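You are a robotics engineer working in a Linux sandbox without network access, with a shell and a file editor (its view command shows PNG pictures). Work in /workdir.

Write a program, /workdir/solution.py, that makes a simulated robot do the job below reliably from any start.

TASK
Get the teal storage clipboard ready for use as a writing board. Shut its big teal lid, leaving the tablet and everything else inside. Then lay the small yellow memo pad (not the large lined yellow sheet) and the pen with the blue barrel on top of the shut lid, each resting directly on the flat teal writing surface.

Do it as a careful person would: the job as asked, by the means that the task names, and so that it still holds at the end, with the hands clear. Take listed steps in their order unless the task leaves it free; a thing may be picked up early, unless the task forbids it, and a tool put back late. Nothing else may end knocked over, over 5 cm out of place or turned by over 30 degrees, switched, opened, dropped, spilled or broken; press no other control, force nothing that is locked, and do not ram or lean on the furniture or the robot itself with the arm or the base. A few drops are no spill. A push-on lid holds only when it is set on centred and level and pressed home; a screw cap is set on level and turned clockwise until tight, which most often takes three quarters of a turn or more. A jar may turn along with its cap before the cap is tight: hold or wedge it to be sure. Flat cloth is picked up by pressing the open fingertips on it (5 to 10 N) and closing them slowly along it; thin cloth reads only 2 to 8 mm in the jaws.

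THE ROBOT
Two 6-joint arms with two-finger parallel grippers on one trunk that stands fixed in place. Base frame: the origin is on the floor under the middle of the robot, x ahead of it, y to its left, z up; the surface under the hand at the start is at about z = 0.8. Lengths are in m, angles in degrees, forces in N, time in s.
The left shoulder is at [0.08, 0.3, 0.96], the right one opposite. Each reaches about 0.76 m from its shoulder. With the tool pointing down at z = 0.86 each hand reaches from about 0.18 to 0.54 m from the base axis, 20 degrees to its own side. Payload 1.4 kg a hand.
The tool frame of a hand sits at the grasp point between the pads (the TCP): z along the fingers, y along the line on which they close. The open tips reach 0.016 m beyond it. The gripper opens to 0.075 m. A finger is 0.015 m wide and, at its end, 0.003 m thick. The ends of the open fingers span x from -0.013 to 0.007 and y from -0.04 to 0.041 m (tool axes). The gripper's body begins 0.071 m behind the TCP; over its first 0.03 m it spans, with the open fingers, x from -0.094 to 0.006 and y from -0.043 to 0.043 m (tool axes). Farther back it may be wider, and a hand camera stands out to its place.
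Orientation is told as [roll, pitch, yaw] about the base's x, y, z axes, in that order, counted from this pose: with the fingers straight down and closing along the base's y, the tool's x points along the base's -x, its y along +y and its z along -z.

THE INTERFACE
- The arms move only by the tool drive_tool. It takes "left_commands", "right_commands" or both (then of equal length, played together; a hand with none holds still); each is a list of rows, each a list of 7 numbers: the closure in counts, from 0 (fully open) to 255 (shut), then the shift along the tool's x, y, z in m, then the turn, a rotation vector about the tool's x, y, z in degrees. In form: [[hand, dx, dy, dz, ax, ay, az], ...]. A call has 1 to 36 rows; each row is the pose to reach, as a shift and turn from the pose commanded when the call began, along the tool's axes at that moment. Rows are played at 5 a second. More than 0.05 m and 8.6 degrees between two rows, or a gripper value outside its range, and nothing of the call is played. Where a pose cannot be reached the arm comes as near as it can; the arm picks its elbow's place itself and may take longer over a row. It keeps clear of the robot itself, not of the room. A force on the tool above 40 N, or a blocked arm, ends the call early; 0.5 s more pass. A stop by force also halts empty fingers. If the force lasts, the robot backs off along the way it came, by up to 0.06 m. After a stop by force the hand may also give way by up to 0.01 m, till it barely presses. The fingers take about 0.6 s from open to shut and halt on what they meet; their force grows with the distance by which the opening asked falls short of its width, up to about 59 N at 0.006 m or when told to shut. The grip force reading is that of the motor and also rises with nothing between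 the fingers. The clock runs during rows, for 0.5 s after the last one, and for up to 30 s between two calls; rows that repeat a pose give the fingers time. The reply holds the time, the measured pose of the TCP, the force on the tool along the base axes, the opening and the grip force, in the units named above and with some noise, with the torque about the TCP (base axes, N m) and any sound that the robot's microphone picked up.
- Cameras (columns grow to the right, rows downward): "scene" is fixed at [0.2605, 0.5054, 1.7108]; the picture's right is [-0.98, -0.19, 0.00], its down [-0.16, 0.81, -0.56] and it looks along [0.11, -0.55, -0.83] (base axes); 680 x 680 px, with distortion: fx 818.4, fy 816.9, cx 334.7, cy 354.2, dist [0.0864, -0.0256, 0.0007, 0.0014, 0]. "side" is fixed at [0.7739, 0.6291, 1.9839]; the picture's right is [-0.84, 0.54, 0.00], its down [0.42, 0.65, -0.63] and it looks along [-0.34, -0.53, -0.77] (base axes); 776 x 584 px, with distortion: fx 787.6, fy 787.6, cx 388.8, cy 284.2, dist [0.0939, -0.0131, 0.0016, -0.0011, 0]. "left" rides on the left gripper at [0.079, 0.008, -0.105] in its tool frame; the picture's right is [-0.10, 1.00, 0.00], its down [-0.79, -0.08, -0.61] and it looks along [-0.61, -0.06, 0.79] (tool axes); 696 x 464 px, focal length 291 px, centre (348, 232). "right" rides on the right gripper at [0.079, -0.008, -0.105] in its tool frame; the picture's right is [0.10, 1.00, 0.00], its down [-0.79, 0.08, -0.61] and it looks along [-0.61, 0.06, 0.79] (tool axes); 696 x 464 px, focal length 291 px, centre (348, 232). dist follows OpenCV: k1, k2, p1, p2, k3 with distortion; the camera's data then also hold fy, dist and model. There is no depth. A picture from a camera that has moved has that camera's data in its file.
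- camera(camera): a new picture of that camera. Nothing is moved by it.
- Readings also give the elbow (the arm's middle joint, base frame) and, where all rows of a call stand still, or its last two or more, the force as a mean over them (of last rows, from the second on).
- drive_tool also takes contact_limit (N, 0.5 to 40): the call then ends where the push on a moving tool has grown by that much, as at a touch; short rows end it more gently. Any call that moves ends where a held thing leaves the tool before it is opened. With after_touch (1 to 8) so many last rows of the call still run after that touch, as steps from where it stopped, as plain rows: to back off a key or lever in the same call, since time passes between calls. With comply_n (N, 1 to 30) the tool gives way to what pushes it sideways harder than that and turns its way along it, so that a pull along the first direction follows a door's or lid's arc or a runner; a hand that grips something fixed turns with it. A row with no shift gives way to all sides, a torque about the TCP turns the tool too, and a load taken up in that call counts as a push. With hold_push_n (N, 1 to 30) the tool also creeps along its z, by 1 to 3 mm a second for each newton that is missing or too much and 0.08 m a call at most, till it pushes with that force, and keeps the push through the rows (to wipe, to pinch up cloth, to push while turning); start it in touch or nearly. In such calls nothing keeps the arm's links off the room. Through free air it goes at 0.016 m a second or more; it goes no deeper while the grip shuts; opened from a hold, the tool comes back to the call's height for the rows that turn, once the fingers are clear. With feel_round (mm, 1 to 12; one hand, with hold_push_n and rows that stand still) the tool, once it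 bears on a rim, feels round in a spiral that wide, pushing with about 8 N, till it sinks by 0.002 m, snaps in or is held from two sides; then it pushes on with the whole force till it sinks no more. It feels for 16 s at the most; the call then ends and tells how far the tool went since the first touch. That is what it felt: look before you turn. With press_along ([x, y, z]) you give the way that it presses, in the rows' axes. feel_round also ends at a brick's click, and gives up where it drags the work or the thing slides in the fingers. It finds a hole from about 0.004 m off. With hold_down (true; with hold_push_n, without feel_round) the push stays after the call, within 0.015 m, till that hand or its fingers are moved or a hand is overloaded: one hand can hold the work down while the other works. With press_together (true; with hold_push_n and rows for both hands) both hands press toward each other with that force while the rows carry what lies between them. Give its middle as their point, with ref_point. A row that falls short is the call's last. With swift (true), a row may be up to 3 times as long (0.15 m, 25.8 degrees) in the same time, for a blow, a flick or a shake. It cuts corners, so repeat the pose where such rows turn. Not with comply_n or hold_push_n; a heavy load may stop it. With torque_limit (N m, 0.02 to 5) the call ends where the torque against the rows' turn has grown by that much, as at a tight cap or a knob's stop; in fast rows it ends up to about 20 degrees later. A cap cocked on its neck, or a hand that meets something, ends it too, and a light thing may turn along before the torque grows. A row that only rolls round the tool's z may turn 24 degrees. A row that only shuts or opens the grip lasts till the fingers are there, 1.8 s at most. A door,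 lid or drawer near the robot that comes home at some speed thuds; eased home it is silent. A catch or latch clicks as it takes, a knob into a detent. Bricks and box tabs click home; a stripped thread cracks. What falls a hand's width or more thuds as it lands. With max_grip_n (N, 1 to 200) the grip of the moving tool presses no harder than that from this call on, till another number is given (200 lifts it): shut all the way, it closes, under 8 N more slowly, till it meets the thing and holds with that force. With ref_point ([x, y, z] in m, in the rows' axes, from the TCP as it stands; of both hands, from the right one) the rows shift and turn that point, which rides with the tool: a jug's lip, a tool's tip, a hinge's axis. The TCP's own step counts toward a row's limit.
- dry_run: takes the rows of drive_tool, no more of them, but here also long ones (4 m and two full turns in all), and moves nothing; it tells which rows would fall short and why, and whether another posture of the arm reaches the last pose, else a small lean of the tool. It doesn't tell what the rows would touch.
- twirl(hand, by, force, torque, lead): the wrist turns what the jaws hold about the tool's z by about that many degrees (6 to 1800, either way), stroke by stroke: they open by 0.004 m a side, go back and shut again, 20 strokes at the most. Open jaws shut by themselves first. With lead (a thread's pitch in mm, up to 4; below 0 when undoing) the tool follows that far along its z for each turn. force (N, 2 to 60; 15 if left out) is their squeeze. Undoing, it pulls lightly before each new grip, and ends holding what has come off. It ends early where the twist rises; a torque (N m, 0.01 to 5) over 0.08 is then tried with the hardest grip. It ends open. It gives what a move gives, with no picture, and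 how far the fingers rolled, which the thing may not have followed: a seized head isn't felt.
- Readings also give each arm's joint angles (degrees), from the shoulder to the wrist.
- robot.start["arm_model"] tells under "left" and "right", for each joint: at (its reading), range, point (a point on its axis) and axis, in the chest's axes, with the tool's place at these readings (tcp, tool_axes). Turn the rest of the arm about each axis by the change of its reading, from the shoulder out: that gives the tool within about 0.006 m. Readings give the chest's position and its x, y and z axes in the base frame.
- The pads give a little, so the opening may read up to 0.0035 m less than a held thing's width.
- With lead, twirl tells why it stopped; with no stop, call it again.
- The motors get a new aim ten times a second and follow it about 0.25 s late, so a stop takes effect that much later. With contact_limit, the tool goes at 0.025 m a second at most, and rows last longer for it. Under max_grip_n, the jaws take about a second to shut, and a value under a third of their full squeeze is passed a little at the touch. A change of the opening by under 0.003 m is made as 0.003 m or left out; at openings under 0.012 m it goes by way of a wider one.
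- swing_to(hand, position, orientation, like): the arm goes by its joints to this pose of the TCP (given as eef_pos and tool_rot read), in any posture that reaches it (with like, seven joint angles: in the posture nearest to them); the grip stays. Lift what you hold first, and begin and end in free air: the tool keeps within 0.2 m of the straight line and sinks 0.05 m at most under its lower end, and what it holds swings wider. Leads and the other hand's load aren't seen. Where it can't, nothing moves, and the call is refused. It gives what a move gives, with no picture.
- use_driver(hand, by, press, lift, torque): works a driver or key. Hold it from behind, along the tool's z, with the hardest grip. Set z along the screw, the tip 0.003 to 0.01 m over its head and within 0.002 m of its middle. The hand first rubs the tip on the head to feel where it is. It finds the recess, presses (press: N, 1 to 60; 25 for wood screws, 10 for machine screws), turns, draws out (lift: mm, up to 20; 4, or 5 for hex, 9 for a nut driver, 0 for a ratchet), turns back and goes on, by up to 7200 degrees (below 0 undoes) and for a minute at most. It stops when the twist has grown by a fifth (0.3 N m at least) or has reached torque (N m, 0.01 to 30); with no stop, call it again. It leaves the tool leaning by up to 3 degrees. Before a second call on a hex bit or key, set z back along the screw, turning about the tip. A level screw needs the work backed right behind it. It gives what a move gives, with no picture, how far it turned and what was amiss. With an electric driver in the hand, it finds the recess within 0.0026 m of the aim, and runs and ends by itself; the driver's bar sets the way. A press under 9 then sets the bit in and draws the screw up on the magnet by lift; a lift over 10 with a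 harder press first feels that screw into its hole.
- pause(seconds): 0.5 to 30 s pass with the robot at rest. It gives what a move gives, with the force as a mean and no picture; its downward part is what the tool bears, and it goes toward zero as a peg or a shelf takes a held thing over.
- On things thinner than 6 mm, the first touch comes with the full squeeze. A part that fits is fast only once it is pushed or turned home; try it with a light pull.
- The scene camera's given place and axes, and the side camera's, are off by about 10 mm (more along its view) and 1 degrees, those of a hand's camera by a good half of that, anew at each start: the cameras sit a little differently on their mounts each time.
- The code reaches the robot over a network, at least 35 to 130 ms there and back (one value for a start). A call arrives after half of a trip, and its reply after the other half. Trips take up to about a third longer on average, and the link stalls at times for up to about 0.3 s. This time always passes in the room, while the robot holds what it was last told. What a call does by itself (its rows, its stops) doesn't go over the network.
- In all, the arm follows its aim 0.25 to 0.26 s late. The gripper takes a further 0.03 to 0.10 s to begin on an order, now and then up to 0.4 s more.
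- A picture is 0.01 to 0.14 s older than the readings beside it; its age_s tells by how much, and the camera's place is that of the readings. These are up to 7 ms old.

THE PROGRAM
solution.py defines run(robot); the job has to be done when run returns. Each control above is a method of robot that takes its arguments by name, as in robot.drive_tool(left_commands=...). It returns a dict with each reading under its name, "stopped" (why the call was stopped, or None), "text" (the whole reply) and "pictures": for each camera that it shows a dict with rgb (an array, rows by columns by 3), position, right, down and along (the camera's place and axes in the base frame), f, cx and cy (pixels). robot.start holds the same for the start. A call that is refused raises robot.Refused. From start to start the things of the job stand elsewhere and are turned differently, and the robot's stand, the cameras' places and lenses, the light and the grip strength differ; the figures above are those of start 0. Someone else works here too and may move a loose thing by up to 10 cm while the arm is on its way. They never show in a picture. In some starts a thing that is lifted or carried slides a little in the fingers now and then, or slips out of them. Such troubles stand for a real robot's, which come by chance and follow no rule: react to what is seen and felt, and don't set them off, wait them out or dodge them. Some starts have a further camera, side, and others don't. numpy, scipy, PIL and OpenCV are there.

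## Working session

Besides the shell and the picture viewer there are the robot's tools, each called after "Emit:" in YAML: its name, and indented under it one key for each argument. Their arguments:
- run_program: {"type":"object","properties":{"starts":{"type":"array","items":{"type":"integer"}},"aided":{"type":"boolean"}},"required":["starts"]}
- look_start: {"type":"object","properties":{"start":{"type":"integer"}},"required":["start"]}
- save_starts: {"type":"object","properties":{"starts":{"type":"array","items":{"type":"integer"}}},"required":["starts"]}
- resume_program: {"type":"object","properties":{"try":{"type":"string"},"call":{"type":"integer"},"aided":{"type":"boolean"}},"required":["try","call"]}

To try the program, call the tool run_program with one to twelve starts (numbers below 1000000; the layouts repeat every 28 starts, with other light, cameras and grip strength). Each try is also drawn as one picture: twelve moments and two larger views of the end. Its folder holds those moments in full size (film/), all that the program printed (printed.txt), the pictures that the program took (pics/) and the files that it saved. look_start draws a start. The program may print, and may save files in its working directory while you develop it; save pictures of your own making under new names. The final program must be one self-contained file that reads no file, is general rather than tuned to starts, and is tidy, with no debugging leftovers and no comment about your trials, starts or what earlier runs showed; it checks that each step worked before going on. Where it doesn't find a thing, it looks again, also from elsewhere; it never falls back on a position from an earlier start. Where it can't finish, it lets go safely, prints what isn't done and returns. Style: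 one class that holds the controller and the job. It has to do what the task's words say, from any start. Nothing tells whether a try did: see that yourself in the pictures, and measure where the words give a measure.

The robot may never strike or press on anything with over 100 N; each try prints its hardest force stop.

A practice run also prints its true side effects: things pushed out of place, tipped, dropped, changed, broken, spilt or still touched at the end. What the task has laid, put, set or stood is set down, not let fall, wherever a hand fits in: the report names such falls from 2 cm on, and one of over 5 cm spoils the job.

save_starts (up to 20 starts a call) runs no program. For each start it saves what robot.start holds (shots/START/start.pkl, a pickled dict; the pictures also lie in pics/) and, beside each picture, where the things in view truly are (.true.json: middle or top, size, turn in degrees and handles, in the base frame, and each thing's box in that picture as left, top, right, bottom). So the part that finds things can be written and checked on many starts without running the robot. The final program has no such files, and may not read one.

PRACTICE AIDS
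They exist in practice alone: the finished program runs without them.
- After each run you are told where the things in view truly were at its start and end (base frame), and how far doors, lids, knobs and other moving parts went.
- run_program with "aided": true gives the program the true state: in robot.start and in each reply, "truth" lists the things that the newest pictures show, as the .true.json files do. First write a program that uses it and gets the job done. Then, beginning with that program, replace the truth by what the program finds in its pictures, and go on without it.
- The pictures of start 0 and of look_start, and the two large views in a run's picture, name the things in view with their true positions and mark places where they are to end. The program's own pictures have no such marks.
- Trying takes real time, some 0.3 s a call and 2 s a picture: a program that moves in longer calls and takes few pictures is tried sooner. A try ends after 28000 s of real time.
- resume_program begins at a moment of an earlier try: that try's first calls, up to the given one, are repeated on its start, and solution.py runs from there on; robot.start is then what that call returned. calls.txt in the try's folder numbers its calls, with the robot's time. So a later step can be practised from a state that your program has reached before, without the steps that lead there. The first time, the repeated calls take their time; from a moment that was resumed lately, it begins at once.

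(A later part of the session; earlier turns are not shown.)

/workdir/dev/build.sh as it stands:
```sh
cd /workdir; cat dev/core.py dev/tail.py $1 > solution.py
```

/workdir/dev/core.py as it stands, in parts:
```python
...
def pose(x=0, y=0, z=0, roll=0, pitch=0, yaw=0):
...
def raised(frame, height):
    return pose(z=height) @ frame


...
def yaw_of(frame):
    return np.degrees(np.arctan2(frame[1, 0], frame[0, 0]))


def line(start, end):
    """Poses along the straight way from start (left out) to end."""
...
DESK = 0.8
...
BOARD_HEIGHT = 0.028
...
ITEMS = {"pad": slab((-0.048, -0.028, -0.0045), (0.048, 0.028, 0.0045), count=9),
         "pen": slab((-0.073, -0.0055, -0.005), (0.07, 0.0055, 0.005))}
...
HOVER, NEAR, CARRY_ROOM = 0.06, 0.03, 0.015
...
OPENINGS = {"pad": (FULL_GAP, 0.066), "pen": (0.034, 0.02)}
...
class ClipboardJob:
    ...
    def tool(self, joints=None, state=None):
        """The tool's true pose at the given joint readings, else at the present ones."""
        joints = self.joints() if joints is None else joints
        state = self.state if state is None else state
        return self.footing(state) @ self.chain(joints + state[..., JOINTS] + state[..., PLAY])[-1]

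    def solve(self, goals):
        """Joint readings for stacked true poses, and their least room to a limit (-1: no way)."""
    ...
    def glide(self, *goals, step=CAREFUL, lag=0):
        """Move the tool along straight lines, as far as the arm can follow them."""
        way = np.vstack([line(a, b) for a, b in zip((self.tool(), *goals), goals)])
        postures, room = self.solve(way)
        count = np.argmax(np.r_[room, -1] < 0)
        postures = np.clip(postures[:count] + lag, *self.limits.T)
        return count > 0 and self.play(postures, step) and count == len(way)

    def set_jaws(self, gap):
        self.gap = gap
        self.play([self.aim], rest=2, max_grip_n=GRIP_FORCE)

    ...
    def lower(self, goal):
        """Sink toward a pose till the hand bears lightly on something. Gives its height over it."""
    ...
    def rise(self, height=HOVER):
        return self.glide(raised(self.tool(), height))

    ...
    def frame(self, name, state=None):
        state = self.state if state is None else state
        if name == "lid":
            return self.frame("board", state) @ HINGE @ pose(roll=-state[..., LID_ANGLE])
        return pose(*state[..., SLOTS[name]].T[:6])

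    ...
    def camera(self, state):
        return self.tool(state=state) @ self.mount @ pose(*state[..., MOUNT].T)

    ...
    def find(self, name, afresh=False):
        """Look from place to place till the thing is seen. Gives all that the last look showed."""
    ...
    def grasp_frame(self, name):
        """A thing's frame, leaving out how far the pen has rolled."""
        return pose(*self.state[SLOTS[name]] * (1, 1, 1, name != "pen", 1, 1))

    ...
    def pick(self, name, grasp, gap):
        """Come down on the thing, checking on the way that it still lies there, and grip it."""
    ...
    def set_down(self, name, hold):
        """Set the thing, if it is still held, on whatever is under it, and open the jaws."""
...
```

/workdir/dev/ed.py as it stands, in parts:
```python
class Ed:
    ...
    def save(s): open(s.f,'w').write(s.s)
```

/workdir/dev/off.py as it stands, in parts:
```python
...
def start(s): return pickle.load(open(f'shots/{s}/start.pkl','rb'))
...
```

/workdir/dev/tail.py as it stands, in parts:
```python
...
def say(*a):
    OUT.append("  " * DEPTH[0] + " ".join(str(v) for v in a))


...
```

Emit:
run_program:
  starts: [30,34,35,38,40,41]

```text
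start 30: the program ran to its end; ended at 133 s after 78 calls; force stops 0; side effects: none; picture: runs/010_start30/film.png
truly, at the start (base frame, m): teal clipboard lid middle [0.449, 0.182, 0.941], turned to 91.0 degrees (shut 0.0, open 110.0); memo pad middle [0.474, -0.157, 0.804], turned -12.0 degrees; teal clipboard writing board top [0.435, 0.184, 0.941], turned 89.0 degrees; blue ballpoint pen middle [0.555, -0.27, 0.805], turned 33.0 degrees; blue pen button middle [0.497, -0.309, 0.805], slid to -0.0 (shut 0.0, open 0.005); visit form middle [0.445, -0.442, 0.8], its own corners [[0.309, -0.329, 0.8], [0.302, -0.545, 0.801], [0.581, -0.555, 0.8], [0.588, -0.339, 0.8]], 100% lying open; teal clipboard clip middle [0.571, 0.185, 0.941], turned to -0.0 degrees (shut 0.0, open 50.0); teal clipboard latch middle [0.425, 0.171, 1.063], turned to -0.0 degrees (shut 0.0, open 30.0); teal storage clipboard middle [0.421, 0.048, 0.814], turned -91.0 degrees; tablet middle [0.47, 0.048, 0.81], turned -90.0 degrees; tablet volume-down key middle [0.507, -0.044, 0.812], slid to -0.0 (shut 0.0, open 0.001); teal clipboard pen flap middle [0.258, 0.05, 0.825], turned to -0.0 degrees (shut 0.0, open 91.0); black ballpoint pen middle [0.27, 0.039, 0.808], turned -90.0 degrees; tablet volume-up key middle [0.529, -0.044, 0.812], slid to -0.0 (shut 0.0, open 0.001); memo pad middle [0.313, -0.009, 0.807], turned -91.0 degrees; tablet power key middle [0.567, -0.044, 0.812], slid to -0.0 (shut 0.0, open 0.001)
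truly, at the end (base frame, m): teal clipboard lid middle [0.446, 0.047, 0.826], turned to -0.0 degrees (shut 0.0, open 110.0); memo pad middle [0.346, 0.045, 0.832], turned 92.0 degrees; teal clipboard writing board top [0.433, 0.047, 0.828], turned -91.0 degrees; blue ballpoint pen middle [0.449, 0.044, 0.833], turned 63.0 degrees; visit form middle [0.445, -0.442, 0.8], its own corners [[0.309, -0.329, 0.8], [0.302, -0.545, 0.801], [0.581, -0.555, 0.8], [0.588, -0.339, 0.8]], 100% lying open; lab request pad middle [0.425, 0.615, 0.805], turned -84.0 degrees; teal clipboard latch middle [0.421, -0.074, 0.812], turned to -0.0 degrees (shut 0.0, open 30.0); blue pen button middle [0.419, -0.019, 0.833], slid to -0.0 (shut 0.0, open 0.005); memo pad middle [0.313, -0.009, 0.807], turned -91.0 degrees; teal storage clipboard middle [0.421, 0.048, 0.814], turned -91.0 degrees; teal clipboard pen flap middle [0.258, 0.051, 0.825], turned to -0.0 degrees (shut 0.0, open 91.0); black ballpoint pen middle [0.27, 0.04, 0.808], turned -90.0 degrees; tablet middle [0.47, 0.048, 0.81], turned -90.0 degrees; pen pot middle [0.715, 0.52, 0.849], turned -90.0 degrees; touch stylus middle [0.251, 0.029, 0.807], turned 88.0 degrees; rubber stamp middle [0.63, 0.685, 0.839], turned -82.0 degrees
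truly, parts that move: teal clipboard lid turns from 0 (shut) to 110 (open) degrees: 91 at the start, -0 to 91 on the way, -0 at the end; blue pen button slides from 0 (shut) to 5 (open) mm: -0 at the start, -0 to -0 on the way, -0 at the end; teal clipboard clip turns from 0 (shut) to 50 (open) degrees: -0 at the start, -0 to -0 on the way, -0 at the end; teal clipboard latch turns from 0 (shut) to 30 (open) degrees: -0 at the start, -0 to 7.3 on the way, -0 at the end; tablet volume-down key slides from 0 (shut) to 1 (open) mm: -0 at the start, -0 to -0 on the way, -0 at the end; teal clipboard pen flap turns from 0 (shut) to 91 (open) degrees: -0 at the start, -0 to -0 on the way, -0 at the end; tablet volume-up key slides from 0 (shut) to 1 (open) mm: -0 at the start, -0 to -0 on the way, -0 at the end; tablet power key slides from 0 (shut) to 1 (open) mm: -0 at the start, -0 to -0 on the way, -0 at the end
The clipboard is ready.

start 34: the program ran to its end; ended at 140 s after 77 calls; force stops 0; side effects: none; picture: runs/010_start34/film.png
truly, at the start (base frame, m): teal clipboard lid middle [0.399, 0.132, 0.941], turned to 91.0 degrees (shut 0.0, open 110.0); memo pad middle [0.453, -0.247, 0.804], turned -69.0 degrees; teal clipboard writing board top [0.385, 0.134, 0.941], turned 89.0 degrees; blue ballpoint pen middle [0.606, -0.275, 0.805], turned -19.0 degrees; blue pen button middle [0.54, -0.253, 0.805], slid to -0.0 (shut 0.0, open 0.005); teal clipboard clip middle [0.521, 0.135, 0.941], turned to -0.0 degrees (shut 0.0, open 50.0); visit form middle [0.395, -0.492, 0.8], its own corners [[0.259, -0.379, 0.8], [0.252, -0.595, 0.801], [0.531, -0.605, 0.8], [0.538, -0.389, 0.8]], 100% lying open; tablet volume-down key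 middle [0.457, -0.094, 0.812], slid to -0.0 (shut 0.0, open 0.001); tablet volume-up key middle [0.479, -0.094, 0.812], slid to -0.0 (shut 0.0, open 0.001); tablet power key middle [0.517, -0.094, 0.812], slid to -0.0 (shut 0.0, open 0.001); teal clipboard latch middle [0.375, 0.121, 1.063], turned to -0.0 degrees (shut 0.0, open 30.0); lab request pad middle [0.375, 0.565, 0.805], turned -84.0 degrees; memo pad middle [0.263, -0.059, 0.807], turned -91.0 degrees; tablet middle [0.42, -0.002, 0.81], turned -90.0 degrees; teal storage clipboard middle [0.371, -0.002, 0.814], turned -91.0 degrees; pen pot middle [0.665, 0.47, 0.849], turned -90.0 degrees
truly, at the end (base frame, m): teal clipboard lid middle [0.396, -0.003, 0.826], turned to -0.0 degrees (shut 0.0, open 110.0); memo pad middle [0.301, -0.004, 0.832], turned -84.0 degrees; teal clipboard writing board top [0.383, -0.003, 0.828], turned -91.0 degrees; blue ballpoint pen middle [0.423, -0.027, 0.833], turned -49.0 degrees; lab request pad middle [0.375, 0.565, 0.805], turned -84.0 degrees; teal clipboard latch middle [0.371, -0.125, 0.812], turned to -0.0 degrees (shut 0.0, open 30.0); visit form middle [0.395, -0.492, 0.8], its own corners [[0.259, -0.379, 0.8], [0.252, -0.595, 0.801], [0.531, -0.605, 0.8], [0.538, -0.389, 0.8]], 100% lying open; memo pad middle [0.262, -0.059, 0.807], turned -91.0 degrees; pen pot middle [0.665, 0.47, 0.849], turned -90.0 degrees; tablet middle [0.42, -0.002, 0.81], turned -90.0 degrees; rubber stamp middle [0.58, 0.635, 0.839], turned -82.0 degrees; teal storage clipboard middle [0.371, -0.002, 0.814], turned -91.0 degrees; teal clipboard clip middle [0.518, -0.005, 0.831], turned to -0.0 degrees (shut 0.0, open 50.0); blue pen button middle [0.377, 0.025, 0.833], slid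 to -0.0 (shut 0.0, open 0.005); touch stylus middle [0.201, -0.021, 0.807], turned 88.0 degrees; black ballpoint pen middle [0.22, -0.011, 0.808], turned -90.0 degrees
truly, parts that move: teal clipboard lid turns from 0 (shut) to 110 (open) degrees: 91 at the start, -0 to 91 on the way, -0 at the end; blue pen button slides from 0 (shut) to 5 (open) mm: -0 at the start, -0 to -0 on the way, -0 at the end; teal clipboard clip turns from 0 (shut) to 50 (open) degrees: -0 at the start, -0 to -0 on the way, -0 at the end; tablet volume-down key slides from 0 (shut) to 1 (open) mm: -0 at the start, -0 to -0 on the way, -0 at the end; tablet volume-up key slides from 0 (shut) to 1 (open) mm: -0 at the start, -0 to -0 on the way, -0 at the end; tablet power key slides from 0 (shut) to 1 (open) mm: -0 at the start, -0 to -0 on the way, -0 at the end; teal clipboard latch turns from 0 (shut) to 30 (open) degrees: -0 at the start, -0 to 7.9 on the way, -0 at the end; teal clipboard pen flap turns from 0 (shut) to 91 (open) degrees: -0 at the start, -0 to -0 on the way, -0 at the end
The clipboard is ready.

start 35: the program ran to its end; ended at 142 s after 78 calls; force stops 0; side effects: none; picture: runs/010_start35/film.png
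truly, at the start (base frame, m): teal clipboard lid middle [0.449, 0.132, 0.941], turned to 91.0 degrees (shut 0.0, open 110.0); memo pad middle [0.325, -0.25, 0.804], turned 114.0 degrees; teal clipboard writing board top [0.435, 0.134, 0.941], turned 89.0 degrees; blue ballpoint pen middle [0.615, -0.344, 0.805], turned 72.0 degrees; visit form middle [0.445, -0.492, 0.8], its own corners [[0.309, -0.379, 0.8], [0.302, -0.595, 0.801], [0.581, -0.605, 0.8], [0.588, -0.389, 0.8]], 100% lying open; blue pen button middle [0.594, -0.41, 0.805], slid to -0.0 (shut 0.0, open 0.005); teal clipboard clip middle [0.571, 0.135, 0.941], turned to -0.0 degrees (shut 0.0, open 50.0); tablet volume-down key middle [0.507, -0.094, 0.812], slid to -0.0 (shut 0.0, open 0.001); teal clipboard latch middle [0.425, 0.121, 1.063], turned to -0.0 degrees (shut 0.0, open 30.0); tablet volume-up key middle [0.529, -0.094, 0.812], slid to -0.0 (shut 0.0, open 0.001); memo pad middle [0.313, -0.059, 0.807], turned -91.0 degrees; lab request pad middle [0.425, 0.565, 0.805], turned -84.0 degrees; teal storage clipboard middle [0.421, -0.002, 0.814], turned -91.0 degrees; tablet middle [0.47, -0.002, 0.81], turned -90.0 degrees; touch stylus middle [0.251, -0.021, 0.807], turned 88.0 degrees; black ballpoint pen middle [0.27, -0.011, 0.808], turned -90.0 degrees
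truly, at the end (base frame, m): teal clipboard lid middle [0.446, -0.003, 0.826], turned to -0.0 degrees (shut 0.0, open 110.0); memo pad middle [0.346, -0.023, 0.832], turned 83.0 degrees; teal clipboard writing board top [0.433, -0.003, 0.828], turned -91.0 degrees; blue ballpoint pen middle [0.429, -0.001, 0.833], turned 72.0 degrees; lab request pad middle [0.425, 0.565, 0.805], turned -84.0 degrees; teal clipboard latch middle [0.421, -0.125, 0.812], turned to -0.0 degrees (shut 0.0, open 30.0); visit form middle [0.445, -0.492, 0.8], its own corners [[0.309, -0.379, 0.8], [0.302, -0.595, 0.801], [0.581, -0.605, 0.8], [0.588, -0.389, 0.8]], 100% lying open; blue pen button middle [0.409, -0.067, 0.833], slid to -0.0 (shut 0.0, open 0.005); memo pad middle [0.313, -0.059, 0.807], turned -91.0 degrees; teal storage clipboard middle [0.422, -0.002, 0.814], turned -91.0 degrees; tablet middle [0.471, -0.002, 0.81], turned -90.0 degrees; touch stylus middle [0.252, -0.021, 0.807], turned 88.0 degrees; screen cloth middle [0.392, 0.74, 0.801], its own corners [[0.312, 0.815, 0.801], [0.319, 0.67, 0.801], [0.464, 0.67, 0.801], [0.457, 0.814, 0.801]], 100% lying open; black ballpoint pen middle [0.271, -0.011, 0.808], turned -90.0 degrees; teal clipboard pen flap middle [0.258, 0.0, 0.825], turned to -0.0 degrees (shut 0.0, open 91.0); rubber stamp middle [0.63, 0.635, 0.839], turned -82.0 degrees
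truly, parts that move: teal clipboard lid turns from 0 (shut) to 110 (open) degrees: 91 at the start, -0 to 91 on the way, -0 at the end; blue pen button slides from 0 (shut) to 5 (open) mm: -0 at the start, -0 to -0 on the way, -0 at the end; teal clipboard clip turns from 0 (shut) to 50 (open) degrees: -0 at the start, -0 to -0 on the way, -0 at the end; tablet volume-down key slides from 0 (shut) to 1 (open) mm: -0 at the start, -0 to -0 on the way, -0 at the end; teal clipboard latch turns from 0 (shut) to 30 (open) degrees: -0 at the start, -0 to 9.1 on the way, -0 at the end; tablet volume-up key slides from 0 (shut) to 1 (open) mm: -0 at the start, -0 to -0 on the way, -0 at the end; teal clipboard pen flap turns from 0 (shut) to 91 (open) degrees: -0 at the start, -0 to -0 on the way, -0 at the end; ink pad lid turns from 0 (shut) to 115 (open) degrees: -0 at the start, -0 to -0 on the way, -0 at the end
The clipboard is ready.

start 38: the program ran to its end; ended at 136 s after 79 calls; force stops 0; side effects: none; picture: runs/010_start38/film.png
truly, at the start (base frame, m): teal clipboard lid middle [0.449, 0.132, 0.941], turned to 91.0 degrees (shut 0.0, open 110.0); memo pad middle [0.35, -0.227, 0.804], turned -165.0 degrees; teal clipboard writing board top [0.435, 0.134, 0.941], turned 89.0 degrees; blue ballpoint pen middle [0.447, -0.219, 0.805], turned 92.0 degrees; blue pen button middle [0.451, -0.289, 0.805], slid to -0.0 (shut 0.0, open 0.005); visit form middle [0.445, -0.492, 0.8], its own corners [[0.309, -0.379, 0.8], [0.302, -0.595, 0.801], [0.581, -0.605, 0.8], [0.588, -0.389, 0.8]], 100% lying open; teal clipboard clip middle [0.571, 0.135, 0.941], turned to -0.0 degrees (shut 0.0, open 50.0); tablet volume-down key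 middle [0.507, -0.094, 0.812], slid to -0.0 (shut 0.0, open 0.001); teal clipboard latch middle [0.425, 0.121, 1.063], turned to -0.0 degrees (shut 0.0, open 30.0); tablet volume-up key middle [0.529, -0.094, 0.812], slid to -0.0 (shut 0.0, open 0.001); memo pad middle [0.313, -0.059, 0.807], turned -91.0 degrees; lab request pad middle [0.425, 0.565, 0.805], turned -84.0 degrees; tablet power key middle [0.567, -0.094, 0.812], slid to -0.0 (shut 0.0, open 0.001); teal storage clipboard middle [0.421, -0.002, 0.814], turned -91.0 degrees; tablet middle [0.47, -0.002, 0.81], turned -90.0 degrees; touch stylus middle [0.251, -0.021, 0.807], turned 88.0 degrees
truly, at the end (base frame, m): teal clipboard lid middle [0.446, -0.003, 0.826], turned to -0.0 degrees (shut 0.0, open 110.0); memo pad middle [0.347, -0.002, 0.832], turned -90.0 degrees; teal clipboard writing board top [0.433, -0.003, 0.828], turned -91.0 degrees; blue ballpoint pen middle [0.422, -0.002, 0.833], turned 108.0 degrees; lab request pad middle [0.425, 0.565, 0.805], turned -84.0 degrees; teal clipboard latch middle [0.421, -0.125, 0.812], turned to -0.0 degrees (shut 0.0, open 30.0); visit form middle [0.445, -0.492, 0.8], its own corners [[0.309, -0.379, 0.8], [0.302, -0.595, 0.801], [0.581, -0.605, 0.8], [0.588, -0.389, 0.8]], 100% lying open; blue pen button middle [0.444, -0.067, 0.833], slid to -0.0 (shut 0.0, open 0.005); teal storage clipboard middle [0.421, -0.002, 0.814], turned -91.0 degrees; touch stylus middle [0.251, -0.021, 0.807], turned 88.0 degrees; screen cloth middle [0.392, 0.74, 0.801], its own corners [[0.312, 0.815, 0.801], [0.319, 0.67, 0.801], [0.464, 0.67, 0.801], [0.457, 0.814, 0.801]], 100% lying open; teal clipboard pen flap middle [0.258, 0.001, 0.825], turned to -0.0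 degrees (shut 0.0, open 91.0); pen pot middle [0.715, 0.47, 0.849], turned -90.0 degrees; rubber stamp middle [0.63, 0.635, 0.839], turned -82.0 degrees; teal clipboard clip middle [0.568, -0.005, 0.831], turned to -0.0 degrees (shut 0.0, open 50.0)
truly, parts that move: teal clipboard lid turns from 0 (shut) to 110 (open) degrees: 91 at the start, -0 to 91 on the way, -0 at the end; blue pen button slides from 0 (shut) to 5 (open) mm: -0 at the start, -0 to -0 on the way, -0 at the end; teal clipboard clip turns from 0 (shut) to 50 (open) degrees: -0 at the start, -0 to -0 on the way, -0 at the end; tablet volume-down key slides from 0 (shut) to 1 (open) mm: -0 at the start, -0 to -0 on the way, -0 at the end; teal clipboard latch turns from 0 (shut) to 30 (open) degrees: -0 at the start, -0 to 8.3 on the way, -0 at the end; tablet volume-up key slides from 0 (shut) to 1 (open) mm: -0 at the start, -0 to -0 on the way, -0 at the end; tablet power key slides from 0 (shut) to 1 (open) mm: -0 at the start, -0 to -0 on the way, -0 at the end; ink pad lid turns from 0 (shut) to 115 (open) degrees: -0 at the start, -0 to -0 on the way, -0 at the end
The clipboard is ready.

start 40: the program ran to its end; ended at 137 s after 76 calls; force stops 0; side effects: none; picture: runs/010_start40/film.png
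truly, at the start (base frame, m): teal clipboard lid middle [0.399, 0.132, 0.941], turned to 91.0 degrees (shut 0.0, open 110.0); memo pad middle [0.332, -0.175, 0.804], turned 8.0 degrees; teal clipboard writing board top [0.385, 0.134, 0.941], turned 89.0 degrees; blue ballpoint pen middle [0.521, -0.192, 0.805], turned -169.0 degrees; visit form middle [0.395, -0.492, 0.8], its own corners [[0.259, -0.379, 0.8], [0.252, -0.595, 0.801], [0.531, -0.605, 0.8], [0.538, -0.389, 0.8]], 100% lying open; teal clipboard clip middle [0.521, 0.135, 0.941], turned to -0.0 degrees (shut 0.0, open 50.0); tablet volume-down key middle [0.457, -0.094, 0.812], slid to -0.0 (shut 0.0, open 0.001); tablet volume-up key middle [0.479, -0.094, 0.812], slid to -0.0 (shut 0.0, open 0.001); blue pen button middle [0.59, -0.179, 0.805], slid to -0.0 (shut 0.0, open 0.005); teal clipboard latch middle [0.375, 0.121, 1.063], turned to -0.0 degrees (shut 0.0, open 30.0); tablet power key middle [0.517, -0.094, 0.812], slid to -0.0 (shut 0.0, open 0.001); lab request pad middle [0.375, 0.565, 0.805], turned -84.0 degrees; memo pad middle [0.263, -0.059, 0.807], turned -91.0 degrees; tablet middle [0.42, -0.002, 0.81], turned -90.0 degrees; teal storage clipboard middle [0.371, -0.002, 0.814], turned -91.0 degrees; pen pot middle [0.665, 0.47, 0.849], turned -90.0 degrees
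truly, at the end (base frame, m): teal clipboard lid middle [0.396, -0.003, 0.826], turned to -0.0 degrees (shut 0.0, open 110.0); memo pad middle [0.303, -0.007, 0.832], turned 83.0 degrees; teal clipboard writing board top [0.383, -0.003, 0.828], turned -91.0 degrees; blue ballpoint pen middle [0.416, 0.006, 0.833], turned 115.0 degrees; lab request pad middle [0.375, 0.565, 0.805], turned -84.0 degrees; teal clipboard latch middle [0.37, -0.124, 0.812], turned to -0.0 degrees (shut 0.0, open 30.0); visit form middle [0.395, -0.492, 0.8], its own corners [[0.259, -0.379, 0.8], [0.252, -0.595, 0.801], [0.531, -0.605, 0.8], [0.538, -0.389, 0.8]], 100% lying open; blue pen button middle [0.446, -0.056, 0.833], slid to -0.0 (shut 0.0, open 0.005); memo pad middle [0.262, -0.059, 0.807], turned -91.0 degrees; pen pot middle [0.665, 0.47, 0.849], turned -90.0 degrees; rubber stamp middle [0.58, 0.635, 0.839], turned -82.0 degrees; tablet middle [0.42, -0.002, 0.81], turned -90.0 degrees; teal storage clipboard middle [0.371, -0.002, 0.814], turned -91.0 degrees; teal clipboard clip middle [0.518, -0.005, 0.831], turned to -0.0 degrees (shut 0.0, open 50.0); screen cloth middle [0.342, 0.74, 0.801], its own corners [[0.262, 0.815, 0.801], [0.269, 0.67, 0.801], [0.414, 0.67, 0.801], [0.407, 0.814, 0.801]], 100% lying open; touch stylus middle [0.201, -0.021, 0.807], turned 88.0 degrees
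truly, parts that move: teal clipboard lid turns from 0 (shut) to 110 (open) degrees: 91 at the start, -0 to 91 on the way, -0 at the end; teal clipboard clip turns from 0 (shut) to 50 (open) degrees: -0 at the start, -0 to -0 on the way, -0 at the end; tablet volume-down key slides from 0 (shut) to 1 (open) mm: -0 at the start, -0 to -0 on the way, -0 at the end; tablet volume-up key slides from 0 (shut) to 1 (open) mm: -0 at the start, -0 to -0 on the way, -0 at the end; blue pen button slides from 0 (shut) to 5 (open) mm: -0 at the start, -0 to -0 on the way, -0 at the end; teal clipboard latch turns from 0 (shut) to 30 (open) degrees: -0 at the start, -0 to 9.9 on the way, -0 at the end; tablet power key slides from 0 (shut) to 1 (open) mm: -0 at the start, -0 to -0 on the way, -0 at the end; teal clipboard pen flap turns from 0 (shut) to 91 (open) degrees: -0 at the start, -0 to -0 on the way, -0 at the end
The clipboard is ready.

start 41: the program ran to its end; ended at 130 s after 76 calls; force stops 0; side effects: none; picture: runs/010_start41/film.png
truly, at the start (base frame, m): teal clipboard lid middle [0.399, 0.132, 0.941], turned to 91.0 degrees (shut 0.0, open 110.0); memo pad middle [0.411, -0.328, 0.804], turned -154.0 degrees; teal clipboard writing board top [0.385, 0.134, 0.941], turned 89.0 degrees; blue ballpoint pen middle [0.506, -0.21, 0.805], turned -55.0 degrees; blue pen button middle [0.465, -0.154, 0.805], slid to -0.0 (shut 0.0, open 0.005); visit form middle [0.395, -0.492, 0.8], its own corners [[0.259, -0.379, 0.8], [0.252, -0.595, 0.801], [0.531, -0.605, 0.8], [0.538, -0.389, 0.8]], 100% lying open; teal clipboard clip middle [0.521, 0.135, 0.941], turned to -0.0 degrees (shut 0.0, open 50.0); tablet volume-down key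 middle [0.457, -0.094, 0.812], slid to -0.0 (shut 0.0, open 0.001); tablet volume-up key middle [0.479, -0.094, 0.812], slid to -0.0 (shut 0.0, open 0.001); tablet power key middle [0.517, -0.094, 0.812], slid to -0.0 (shut 0.0, open 0.001); teal clipboard latch middle [0.375, 0.121, 1.063], turned to -0.0 degrees (shut 0.0, open 30.0); lab request pad middle [0.375, 0.565, 0.805], turned -84.0 degrees; memo pad middle [0.263, -0.059, 0.807], turned -91.0 degrees; tablet middle [0.42, -0.002, 0.81], turned -90.0 degrees; black pen button middle [0.219, 0.059, 0.808], slid to -0.0 (shut 0.0, open 0.005); teal storage clipboard middle [0.371, -0.002, 0.814], turned -91.0 degrees
truly, at the end (base frame, m): teal clipboard lid middle [0.396, -0.003, 0.826], turned to -0.0 degrees (shut 0.0, open 110.0); memo pad middle [0.297, 0.001, 0.832], turned -94.0 degrees; teal clipboard writing board top [0.383, -0.003, 0.828], turned -91.0 degrees; blue ballpoint pen middle [0.424, -0.01, 0.833], turned -55.0 degrees; lab request pad middle [0.375, 0.565, 0.805], turned -84.0 degrees; teal clipboard latch middle [0.371, -0.124, 0.812], turned to -0.0 degrees (shut 0.0, open 30.0); visit form middle [0.395, -0.492, 0.8], its own corners [[0.259, -0.379, 0.8], [0.252, -0.595, 0.801], [0.531, -0.605, 0.8], [0.538, -0.389, 0.8]], 100% lying open; memo pad middle [0.262, -0.059, 0.807], turned -91.0 degrees; pen pot middle [0.665, 0.47, 0.849], turned -90.0 degrees; rubber stamp middle [0.58, 0.635, 0.839], turned -82.0 degrees; tablet middle [0.42, -0.002, 0.81], turned -90.0 degrees; teal storage clipboard middle [0.371, -0.002, 0.814], turned -91.0 degrees; teal clipboard clip middle [0.518, -0.005, 0.831], turned to -0.0 degrees (shut 0.0, open 50.0); blue pen button middle [0.383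, 0.046, 0.833], slid to -0.0 (shut 0.0, open 0.005); touch stylus middle [0.201, -0.021, 0.807], turned 88.0 degrees; black ballpoint pen middle [0.22, -0.011, 0.808], turned -90.0 degrees
truly, parts that move: teal clipboard lid turns from 0 (shut) to 110 (open) degrees: 91 at the start, -0 to 91 on the way, -0 at the end; blue pen button slides from 0 (shut) to 5 (open) mm: -0 at the start, -0 to -0 on the way, -0 at the end; teal clipboard clip turns from 0 (shut) to 50 (open) degrees: -0 at the start, -0 to -0 on the way, -0 at the end; tablet volume-down key slides from 0 (shut) to 1 (open) mm: -0 at the start, -0 to -0 on the way, -0 at the end; tablet volume-up key slides from 0 (shut) to 1 (open) mm: -0 at the start, -0 to -0 on the way, -0 at the end; tablet power key slides from 0 (shut) to 1 (open) mm: -0 at the start, -0 to -0 on the way, -0 at the end; teal clipboard latch turns from 0 (shut) to 30 (open) degrees: -0 at the start, -0 to 9.5 on the way, -0 at the end; black pen button slides from 0 (shut) to 5 (open) mm: -0 at the start, -0 to -0 on the way, -0 at the end
The clipboard is ready.
```

```bash
cd /workdir && cat > dev/sum.sh <<'E'
for d in runs/$1_*; do echo "$d touch $(grep -- '-> touch' $d/out.txt | awk '{printf $3" "}') click@$(grep 'click' $d/out.txt | sed 's/.*F \[.*, \(.*\)\] gap.*/\1/' | tr '\n' ' ') lower $(grep -- '-> lower' $d/out.txt | awk '{printf $3" "}') pick $(grep -- '-> pick' $d/out.txt | awk '{printf $3" "}') rake $(grep -c -- '-> rake' $d/out.txt) stay $(grep -c -- '-> stay' $d/out.txt) looks $(grep -c ' look' $d/out.txt) $(grep -o "gap [0-9.]* .*[a-z].*" $d/out.txt | grep -v "heard: click" | cut -c1-200)"; done
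E
sh dev/sum.sh 010; sed -n '/^handle (pen/,$p' runs/010_start35/out.txt | cut -c1-210
```

```text
runs/010_start30 touch 0.8471 0.8436  click@8.9  lower 0.0004 0.0007 0.0019 0.0006  pick True True  rake 0 stay 0 looks 15 
runs/010_start34 touch 0.8478 0.8438  click@11.4  lower 0.0010 0.0016 0.0055 -0.0023  pick True True  rake 0 stay 0 looks 15 
runs/010_start35 touch 0.8482 0.8444  click@7.2  lower -0.0008 0.0029 0.0063 0.0007  pick True True  rake 0 stay 0 looks 16 
runs/010_start38 touch 0.8484 0.8445  click@7.1  lower -0.0006 0.0051 0.0006 0.0010  pick True True  rake 0 stay 0 looks 16 
runs/010_start40 touch 0.8478 0.8440  click@7.4  lower 0.0020 0.0013 0.0021 0.0012  pick True True  rake 0 stay 0 looks 15 
runs/010_start41 touch 0.8467 0.8438  click@6.9  lower 0.0011 0.0030 0.0025 0.0003  pick True True  rake 0 stay 0 looks 15 
handle (pen)
  plan (pen)
  -> plan (<[ 0.613 -0.345  0.817] [-18.  -0.  73.]>, 0.0340) 0.3s
  pick (pen, <[ 0.613 -0.345  0.817] [-18.  -0.  73.]>, 0.0340)
    #55 d 6 <[ 0.614 -0.343  0.881] [-18.  -1.  74.]> low 0.8576 F [-13.6, -0.3, -1.5] gap 0.0483  
    #56 look pen [0.617, -0.347, 0.805, -0.0, -0.0, 73.1] | pe 1.00/0.98
    #57 d 4 <[ 0.616 -0.344  0.856] [-19.  -0.  73.]> low 0.8349 F [-0.9, -0.2, 2.1] gap 0.0333  
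    #58 look pen [0.617, -0.347, 0.805, -0.0, -0.0, 73.1] | pe 0.95/0.99
    lower (<[ 0.614 -0.346  0.817] [-18.  -0.  73.]>)
      #59 d 7 <[ 0.613 -0.347  0.827] [-18.  -0.  73.]> low 0.8064 F [-3.0, 0.3, 1.5] gap 0.0333  
      #60 d 4 <[ 0.615 -0.347  0.824] [-18.  -0.  73.]> low 0.8028 F [-0.4, 0.2, 4.0] gap 0.0333  
      #61 d 2 <[ 0.615 -0.346  0.823] [-18.  -0.  73.]> low 0.8025 F [2.5, 0.0, 5.8] gap 0.0333  
      #62 d 3 <[ 0.615 -0.346  0.824] [-18.  -0.  73.]> low 0.8029 F [-2.6, 1.9, 3.1] gap 0.0333  
    -> lower 0.0063 0.0s
    #63 d 3 <[ 0.613 -0.347  0.821] [-18.   0.  73.]> low 0.8036 F [-0.1, 0.0, 1.2] gap 0.0088  
  -> pick True 0.3s
  carry (pen)
    #64 d 6 <[ 0.61  -0.347  0.853] [-17.   1.  73.]> low 0.8363 F [-1.9, 1.5, -1.7] gap 0.0088  
    #65 d 2 <[ 0.613 -0.347  0.864] [-18.   0.  73.]> low 0.8468 F [0.1, -0.2, -0.8] gap 0.0088  
    #66 d 34 <[ 0.419 -0.003  0.867] [-18.  -1.  73.]> low 0.8498 F [-4.6, -4.8, -0.4] gap 0.0088  
    #67 d 2 <[ 0.421 -0.004  0.864] [-18.   0.  73.]> low 0.8466 F [-6.0, -7.3, -0.4] gap 0.0088  
  -> carry None 0.3s
  set_down (pen, <[-0.001  0.004  0.016] [-18.   0.  -0.]>)
    lower (<[ 0.421 -0.004  0.849] [-18.   0.  73.]>)
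      #68 d 2 <[ 0.421 -0.004  0.863] [-18.   0.  73.]> low 0.8462 F [-2.5, -2.3, -0.6] gap 0.0088  
      #69 d 5 <[ 0.422 -0.003  0.85 ] [-18.   0.  73.]> low 0.8326 F [0.9, 1.6, 2.1] gap 0.0088  
      #70 d 2 <[ 0.423 -0.002  0.85 ] [-18.  -0.  73.]> low 0.8327 F [1.8, 2.3, 3.1] gap 0.0088  
      #71 d 2 <[ 0.423 -0.003  0.85 ] [-18.  -0.  73.]> low 0.8327 F [-2.3, -1.3, 1.2] gap 0.0088  
    -> lower 0.0007 0.0s
    #72 d 3 <[ 0.43  -0.003  0.854] [-20.  -0.  73.]> low 0.8323 F [1.4, -0.2, 2.0] gap 0.0337  
  -> set_down None 0.0s
  #73 d 7 <[ 0.428 -0.005  0.904] [-20.   1.  73.]> low 0.8826 F [2.0, 1.4, -1.2] gap 0.0338  
-> handle None 0.9s
find (board)
  #74 d 14 <[ 0.354 -0.29   1.118] [-23. -40.  75.]> low 1.0918 F [3.4, -1.0, 4.9] gap 0.0748  
  #75 look board [0.414, -0.004, 0.8, 0.2, 0.0, -0.4, -0.0] pad [0.344, -0.021, 0.832, -0.0, 0.1, 83.4] | bo 0.55/0.99 pa 1.00/0.96 pe 1.00/0.68
-> find {'pad', 'board'} 0.8s
find (pen)
  #76 d 12 <[ 0.397 -0.018  1.031] [-30.   4. 136.]> low 0.9982 F [-1.2, -0.7, -1.3] gap 0.0748  
  #77 look board [0.416, -0.004, 0.8, 0.3, -0.1, -0.5, -0.0] pad [0.344, -0.022, 0.833, 0.0, 0.1, 83.6] pen [0.426, -0.003, 0.833, 0.0, 0.0, 74.7] | bo 0.41/0.98 pa 0.87/0.96 pe 1.00/0.88
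-> find {'pen', 'pad', 'board'} 0.6s
#78 d 21 <[ 0.395 -0.302  0.986] [-1. -0.  0.]> low 0.9696 F [-1.2, 1.5, -0.5] gap 0.0748  
state [ 0.1049 -0.333  -0.3337 -1.5043 -0.9762 -1.9815  0.      0.      0.      0.      0.      0.     -0.0002 -0.      0.0007  0.0054 -0.0023 -0.0013 -0.635   0.0446  0.1906]
```

View /workdir/runs/010_start34/film.png

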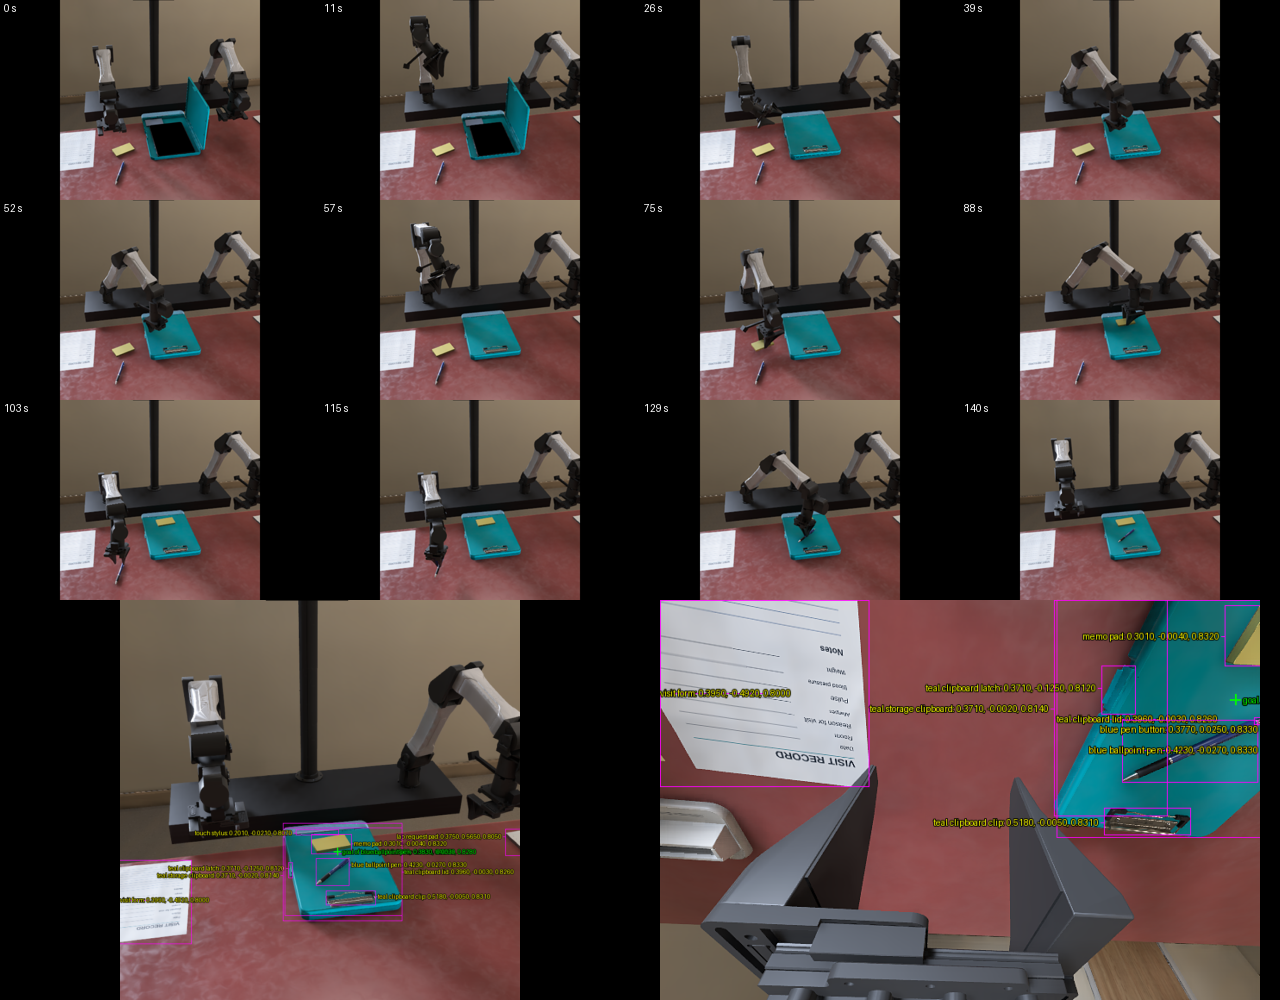

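```bash
cd /workdir && python3 - <<'E'
import sys;sys.path.insert(0,'dev');from ed import Ed
e=Ed()
e.rep('if self.lower(grasp) > 0.0075:','if self.lower(grasp) > 0.015:')
e.rep('''            return False
        for tolerance, height in''','''            return False
        self.set_jaws(gap)
        for tolerance, height in''')
e.save()
E
cat > dev/x_drop.py <<'E'


class Exp(ClipboardJob):
    def truth(self):
        out = {}
        for cam in ("scene",):
            t = self.robot.camera(camera=cam).get("truth", [])
            for x in (t["things"] if isinstance(t, dict) else t):
                if x["name"] == "memo pad" and abs(x["centre"][2] - 0.807) > 0.0005 or x["name"] in ("blue ballpoint pen",):
                    out[x["name"][-3:]] = (x["centre"], x["yaw"], x.get("tilt"))
        return out

    def lay_things(self):
        rng = np.random.default_rng(int(self.robot.start["pictures"]["right"]["rgb"].sum()) + SEED)
        for k in range(CYCLES):
            name = ("pad", "pen")[k % 2]
            self.find("board"); self.find(name)
            plan = self.plan(name)
            if plan and self.pick(name, *plan):
                hold = inv(self.grasp_frame(name)) @ self.tool()
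                z = BOARD_HEIGHT + CARRY_ROOM + 0.005
                up = pose(*self.frame(name)[:2, 3], DESK + z + 0.02, yaw=yaw_of(self.frame(name))) @ hold
                for _ in range(300):
                    drop = self.frame("board") @ pose(rng.uniform(-0.12, 0.15), rng.uniform(-0.15, -0.115), z, yaw=rng.uniform(0, 360))
                    if self.solve(line(up, drop @ hold))[1].min() > 3: break
                self.glide(up, raised(drop @ hold, 0.02), drop @ hold)
                self.set_jaws(OPENINGS[name][0]); self.set_down(name, hold)
            self.rise()
            self.find("board")
            say("CYCLE", k, name, "dropped", self.truth()); n = len(self.robot.log)
            self.done -= set(ITEMS)
            super().lay_things()
            say("RESULT", sorted(self.done), len(self.robot.log) - n, "calls", self.truth())


SEED, CYCLES = 0, 8
JOB = Exp
E
sh dev/build.sh dev/x_drop.py
```

```text
(no output)
```

Emit:
run_program:
  starts: [58,65]
  aided: true

```text
start 58: the program ran to its end; ended at 1265 s after 749 calls; force stops 0; side effects: pen blue on the floor; clipboard was pushed out of place; pen blue was dropped, not set down; picture: runs/011_start58/film.png
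truly, at the start (base frame, m): teal clipboard lid middle [0.449, 0.182, 0.941], turned to 91.0 degrees (shut 0.0, open 110.0); memo pad middle [0.474, -0.157, 0.804], turned -12.0 degrees; teal clipboard writing board top [0.435, 0.184, 0.941], turned 89.0 degrees; blue ballpoint pen middle [0.555, -0.27, 0.805], turned 33.0 degrees; blue pen button middle [0.497, -0.309, 0.805], slid to -0.0 (shut 0.0, open 0.005); visit form middle [0.445, -0.442, 0.8], its own corners [[0.309, -0.329, 0.8], [0.302, -0.545, 0.801], [0.581, -0.555, 0.8], [0.588, -0.339, 0.8]], 100% lying open; teal clipboard clip middle [0.571, 0.185, 0.941], turned to -0.0 degrees (shut 0.0, open 50.0); teal clipboard latch middle [0.425, 0.171, 1.063], turned to -0.0 degrees (shut 0.0, open 30.0); teal storage clipboard middle [0.421, 0.048, 0.814], turned -91.0 degrees; tablet middle [0.47, 0.048, 0.81], turned -90.0 degrees; tablet volume-down key middle [0.507, -0.044, 0.812], slid to -0.0 (shut 0.0, open 0.001); teal clipboard pen flap middle [0.258, 0.05, 0.825], turned to -0.0 degrees (shut 0.0, open 91.0); tablet volume-up key middle [0.529, -0.044, 0.812], slid to -0.0 (shut 0.0, open 0.001); black ballpoint pen middle [0.27, 0.039, 0.808], turned -90.0 degrees; memo pad middle [0.313, -0.009, 0.807], turned -91.0 degrees; tablet power key middle [0.567, -0.044, 0.812], slid to -0.0 (shut 0.0, open 0.001)
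truly, at the end (base frame, m): teal clipboard lid middle [0.503, 0.119, 0.826], turned to -0.0 degrees (shut 0.0, open 110.0); memo pad middle [0.404, 0.089, 0.832], turned 88.0 degrees; teal clipboard writing board top [0.49, 0.121, 0.828], turned -97.0 degrees; visit form middle [0.445, -0.442, 0.8], its own corners [[0.309, -0.329, 0.8], [0.302, -0.545, 0.801], [0.581, -0.555, 0.8], [0.588, -0.339, 0.8]], 100% lying open; black pen button middle [0.334, 0.2, 0.808], slid to -0.0 (shut 0.0, open 0.005); lab request pad middle [0.425, 0.615, 0.805], turned -84.0 degrees; teal clipboard pen flap middle [0.316, 0.144, 0.825], turned to -0.0 degrees (shut 0.0, open 91.0); black ballpoint pen middle [0.327, 0.131, 0.808], turned -96.0 degrees; touch stylus middle [0.307, 0.122, 0.807], turned 82.0 degrees; teal storage clipboard middle [0.479, 0.122, 0.814], turned -97.0 degrees; teal clipboard latch middle [0.465, 0.001, 0.812], turned to -0.0 degrees (shut 0.0, open 30.0); pen pot middle [0.715, 0.52, 0.849], turned -90.0 degrees; rubber stamp middle [0.63, 0.685, 0.839], turned -82.0 degrees; screen cloth middle [0.392, 0.79, 0.801], its own corners [[0.312, 0.865, 0.801], [0.319, 0.72, 0.801], [0.464, 0.72, 0.801], [0.457, 0.864, 0.801]], 100% lying open; teal clipboard clip middle [0.625, 0.104, 0.831], turned to -0.0 degrees (shut 0.0, open 50.0); lined note sheet middle [0.44, -0.702, 0.8], its own corners [[0.295, -0.602, 0.801], [0.306, -0.817, 0.8], [0.585, -0.803, 0.8], [0.574, -0.587, 0.8]], 100% lying open
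truly, parts that move: teal clipboard lid turns from 0 (shut) to 110 (open) degrees: 91 at the start, -0 to 91 on the way, -0 at the end; blue pen button slides from 0 (shut) to 5 (open) mm: -0 at the start, -0 to -0 on the way, -0 at the end; teal clipboard clip turns from 0 (shut) to 50 (open) degrees: -0 at the start, -0 to -0 on the way, -0 at the end; teal clipboard latch turns from 0 (shut) to 30 (open) degrees: -0 at the start, -0 to 8.3 on the way, -0 at the end; tablet volume-down key slides from 0 (shut) to 1 (open) mm: -0 at the start, -0 to -0 on the way, -0 at the end; teal clipboard pen flap turns from 0 (shut) to 91 (open) degrees: -0 at the start, -0 to -0 on the way, -0 at the end; tablet volume-up key slides from 0 (shut) to 1 (open) mm: -0 at the start, -0 to -0 on the way, -0 at the end; tablet power key slides from 0 (shut) to 1 (open) mm: -0 at the start, -0 to -0 on the way, -0 at the end
Not done: laying the blue pen on the lid

start 65: the program ran to its end; ended at 860 s after 535 calls; force stops 0; side effects: pen blue on the floor; pen blue was dropped, not set down; picture: runs/011_start65/film.png
truly, at the start (base frame, m): teal clipboard lid middle [0.399, 0.132, 0.941], turned to 91.0 degrees (shut 0.0, open 110.0); memo pad middle [0.434, -0.267, 0.804], turned -74.0 degrees; teal clipboard writing board top [0.385, 0.134, 0.941], turned 89.0 degrees; blue ballpoint pen middle [0.618, -0.349, 0.805], turned -85.0 degrees; visit form middle [0.395, -0.492, 0.8], its own corners [[0.259, -0.379, 0.8], [0.252, -0.595, 0.801], [0.531, -0.605, 0.8], [0.538, -0.389, 0.8]], 100% lying open; teal clipboard clip middle [0.521, 0.135, 0.941], turned to -0.0 degrees (shut 0.0, open 50.0); tablet volume-down key middle [0.457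, -0.094, 0.812], slid to -0.0 (shut 0.0, open 0.001); blue pen button middle [0.612, -0.279, 0.805], slid to -0.0 (shut 0.0, open 0.005); tablet volume-up key middle [0.479, -0.094, 0.812], slid to -0.0 (shut 0.0, open 0.001); tablet power key middle [0.517, -0.094, 0.812], slid to -0.0 (shut 0.0, open 0.001); teal clipboard latch middle [0.375, 0.121, 1.063], turned to -0.0 degrees (shut 0.0, open 30.0); lab request pad middle [0.375, 0.565, 0.805], turned -84.0 degrees; memo pad middle [0.263, -0.059, 0.807], turned -91.0 degrees; tablet middle [0.42, -0.002, 0.81], turned -90.0 degrees; teal storage clipboard middle [0.371, -0.002, 0.814], turned -91.0 degrees; pen pot middle [0.665, 0.47, 0.849], turned -90.0 degrees
truly, at the end (base frame, m): teal clipboard lid middle [0.396, -0.003, 0.826], turned to -0.0 degrees (shut 0.0, open 110.0); memo pad middle [0.295, -0.008, 0.832], turned 94.0 degrees; teal clipboard writing board top [0.383, -0.003, 0.828], turned -91.0 degrees; lab request pad middle [0.375, 0.565, 0.805], turned -84.0 degrees; teal clipboard latch middle [0.371, -0.124, 0.812], turned to -0.0 degrees (shut 0.0, open 30.0); visit form middle [0.395, -0.492, 0.8], its own corners [[0.259, -0.379, 0.8], [0.252, -0.595, 0.801], [0.531, -0.605, 0.8], [0.538, -0.389, 0.8]], 100% lying open; pen pot middle [0.665, 0.47, 0.849], turned -90.0 degrees; memo pad middle [0.262, -0.059, 0.807], turned -91.0 degrees; rubber stamp middle [0.58, 0.635, 0.839], turned -82.0 degrees; teal storage clipboard middle [0.371, -0.002, 0.814], turned -91.0 degrees; teal clipboard clip middle [0.518, -0.005, 0.831], turned to -0.0 degrees (shut 0.0, open 50.0); touch stylus middle [0.201, -0.021, 0.807], turned 88.0 degrees; black pen button middle [0.219, 0.059, 0.808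], slid to -0.0 (shut 0.0, open 0.005); black ballpoint pen middle [0.22, -0.01, 0.808], turned -90.0 degrees; teal clipboard pen flap middle [0.207, 0.001, 0.825], turned to -0.0 degrees (shut 0.0, open 91.0)
truly, parts that move: teal clipboard lid turns from 0 (shut) to 110 (open) degrees: 91 at the start, -0 to 91 on the way, -0 at the end; teal clipboard clip turns from 0 (shut) to 50 (open) degrees: -0 at the start, -0 to -0 on the way, -0 at the end; tablet volume-down key slides from 0 (shut) to 1 (open) mm: -0 at the start, -0 to -0 on the way, -0 at the end; blue pen button slides from 0 (shut) to 5 (open) mm: -0 at the start, -0 to -0 on the way, -0 at the end; tablet volume-up key slides from 0 (shut) to 1 (open) mm: -0 at the start, -0 to -0 on the way, -0 at the end; tablet power key slides from 0 (shut) to 1 (open) mm: -0 at the start, -0 to -0 on the way, -0 at the end; teal clipboard latch turns from 0 (shut) to 30 (open) degrees: -0 at the start, -0 to 8.5 on the way, -0 at the end; teal clipboard pen flap turns from 0 (shut) to 91 (open) degrees: -0 at the start, -0 to -0 on the way, -0 at the end
Not done: laying the blue pen on the lid
```

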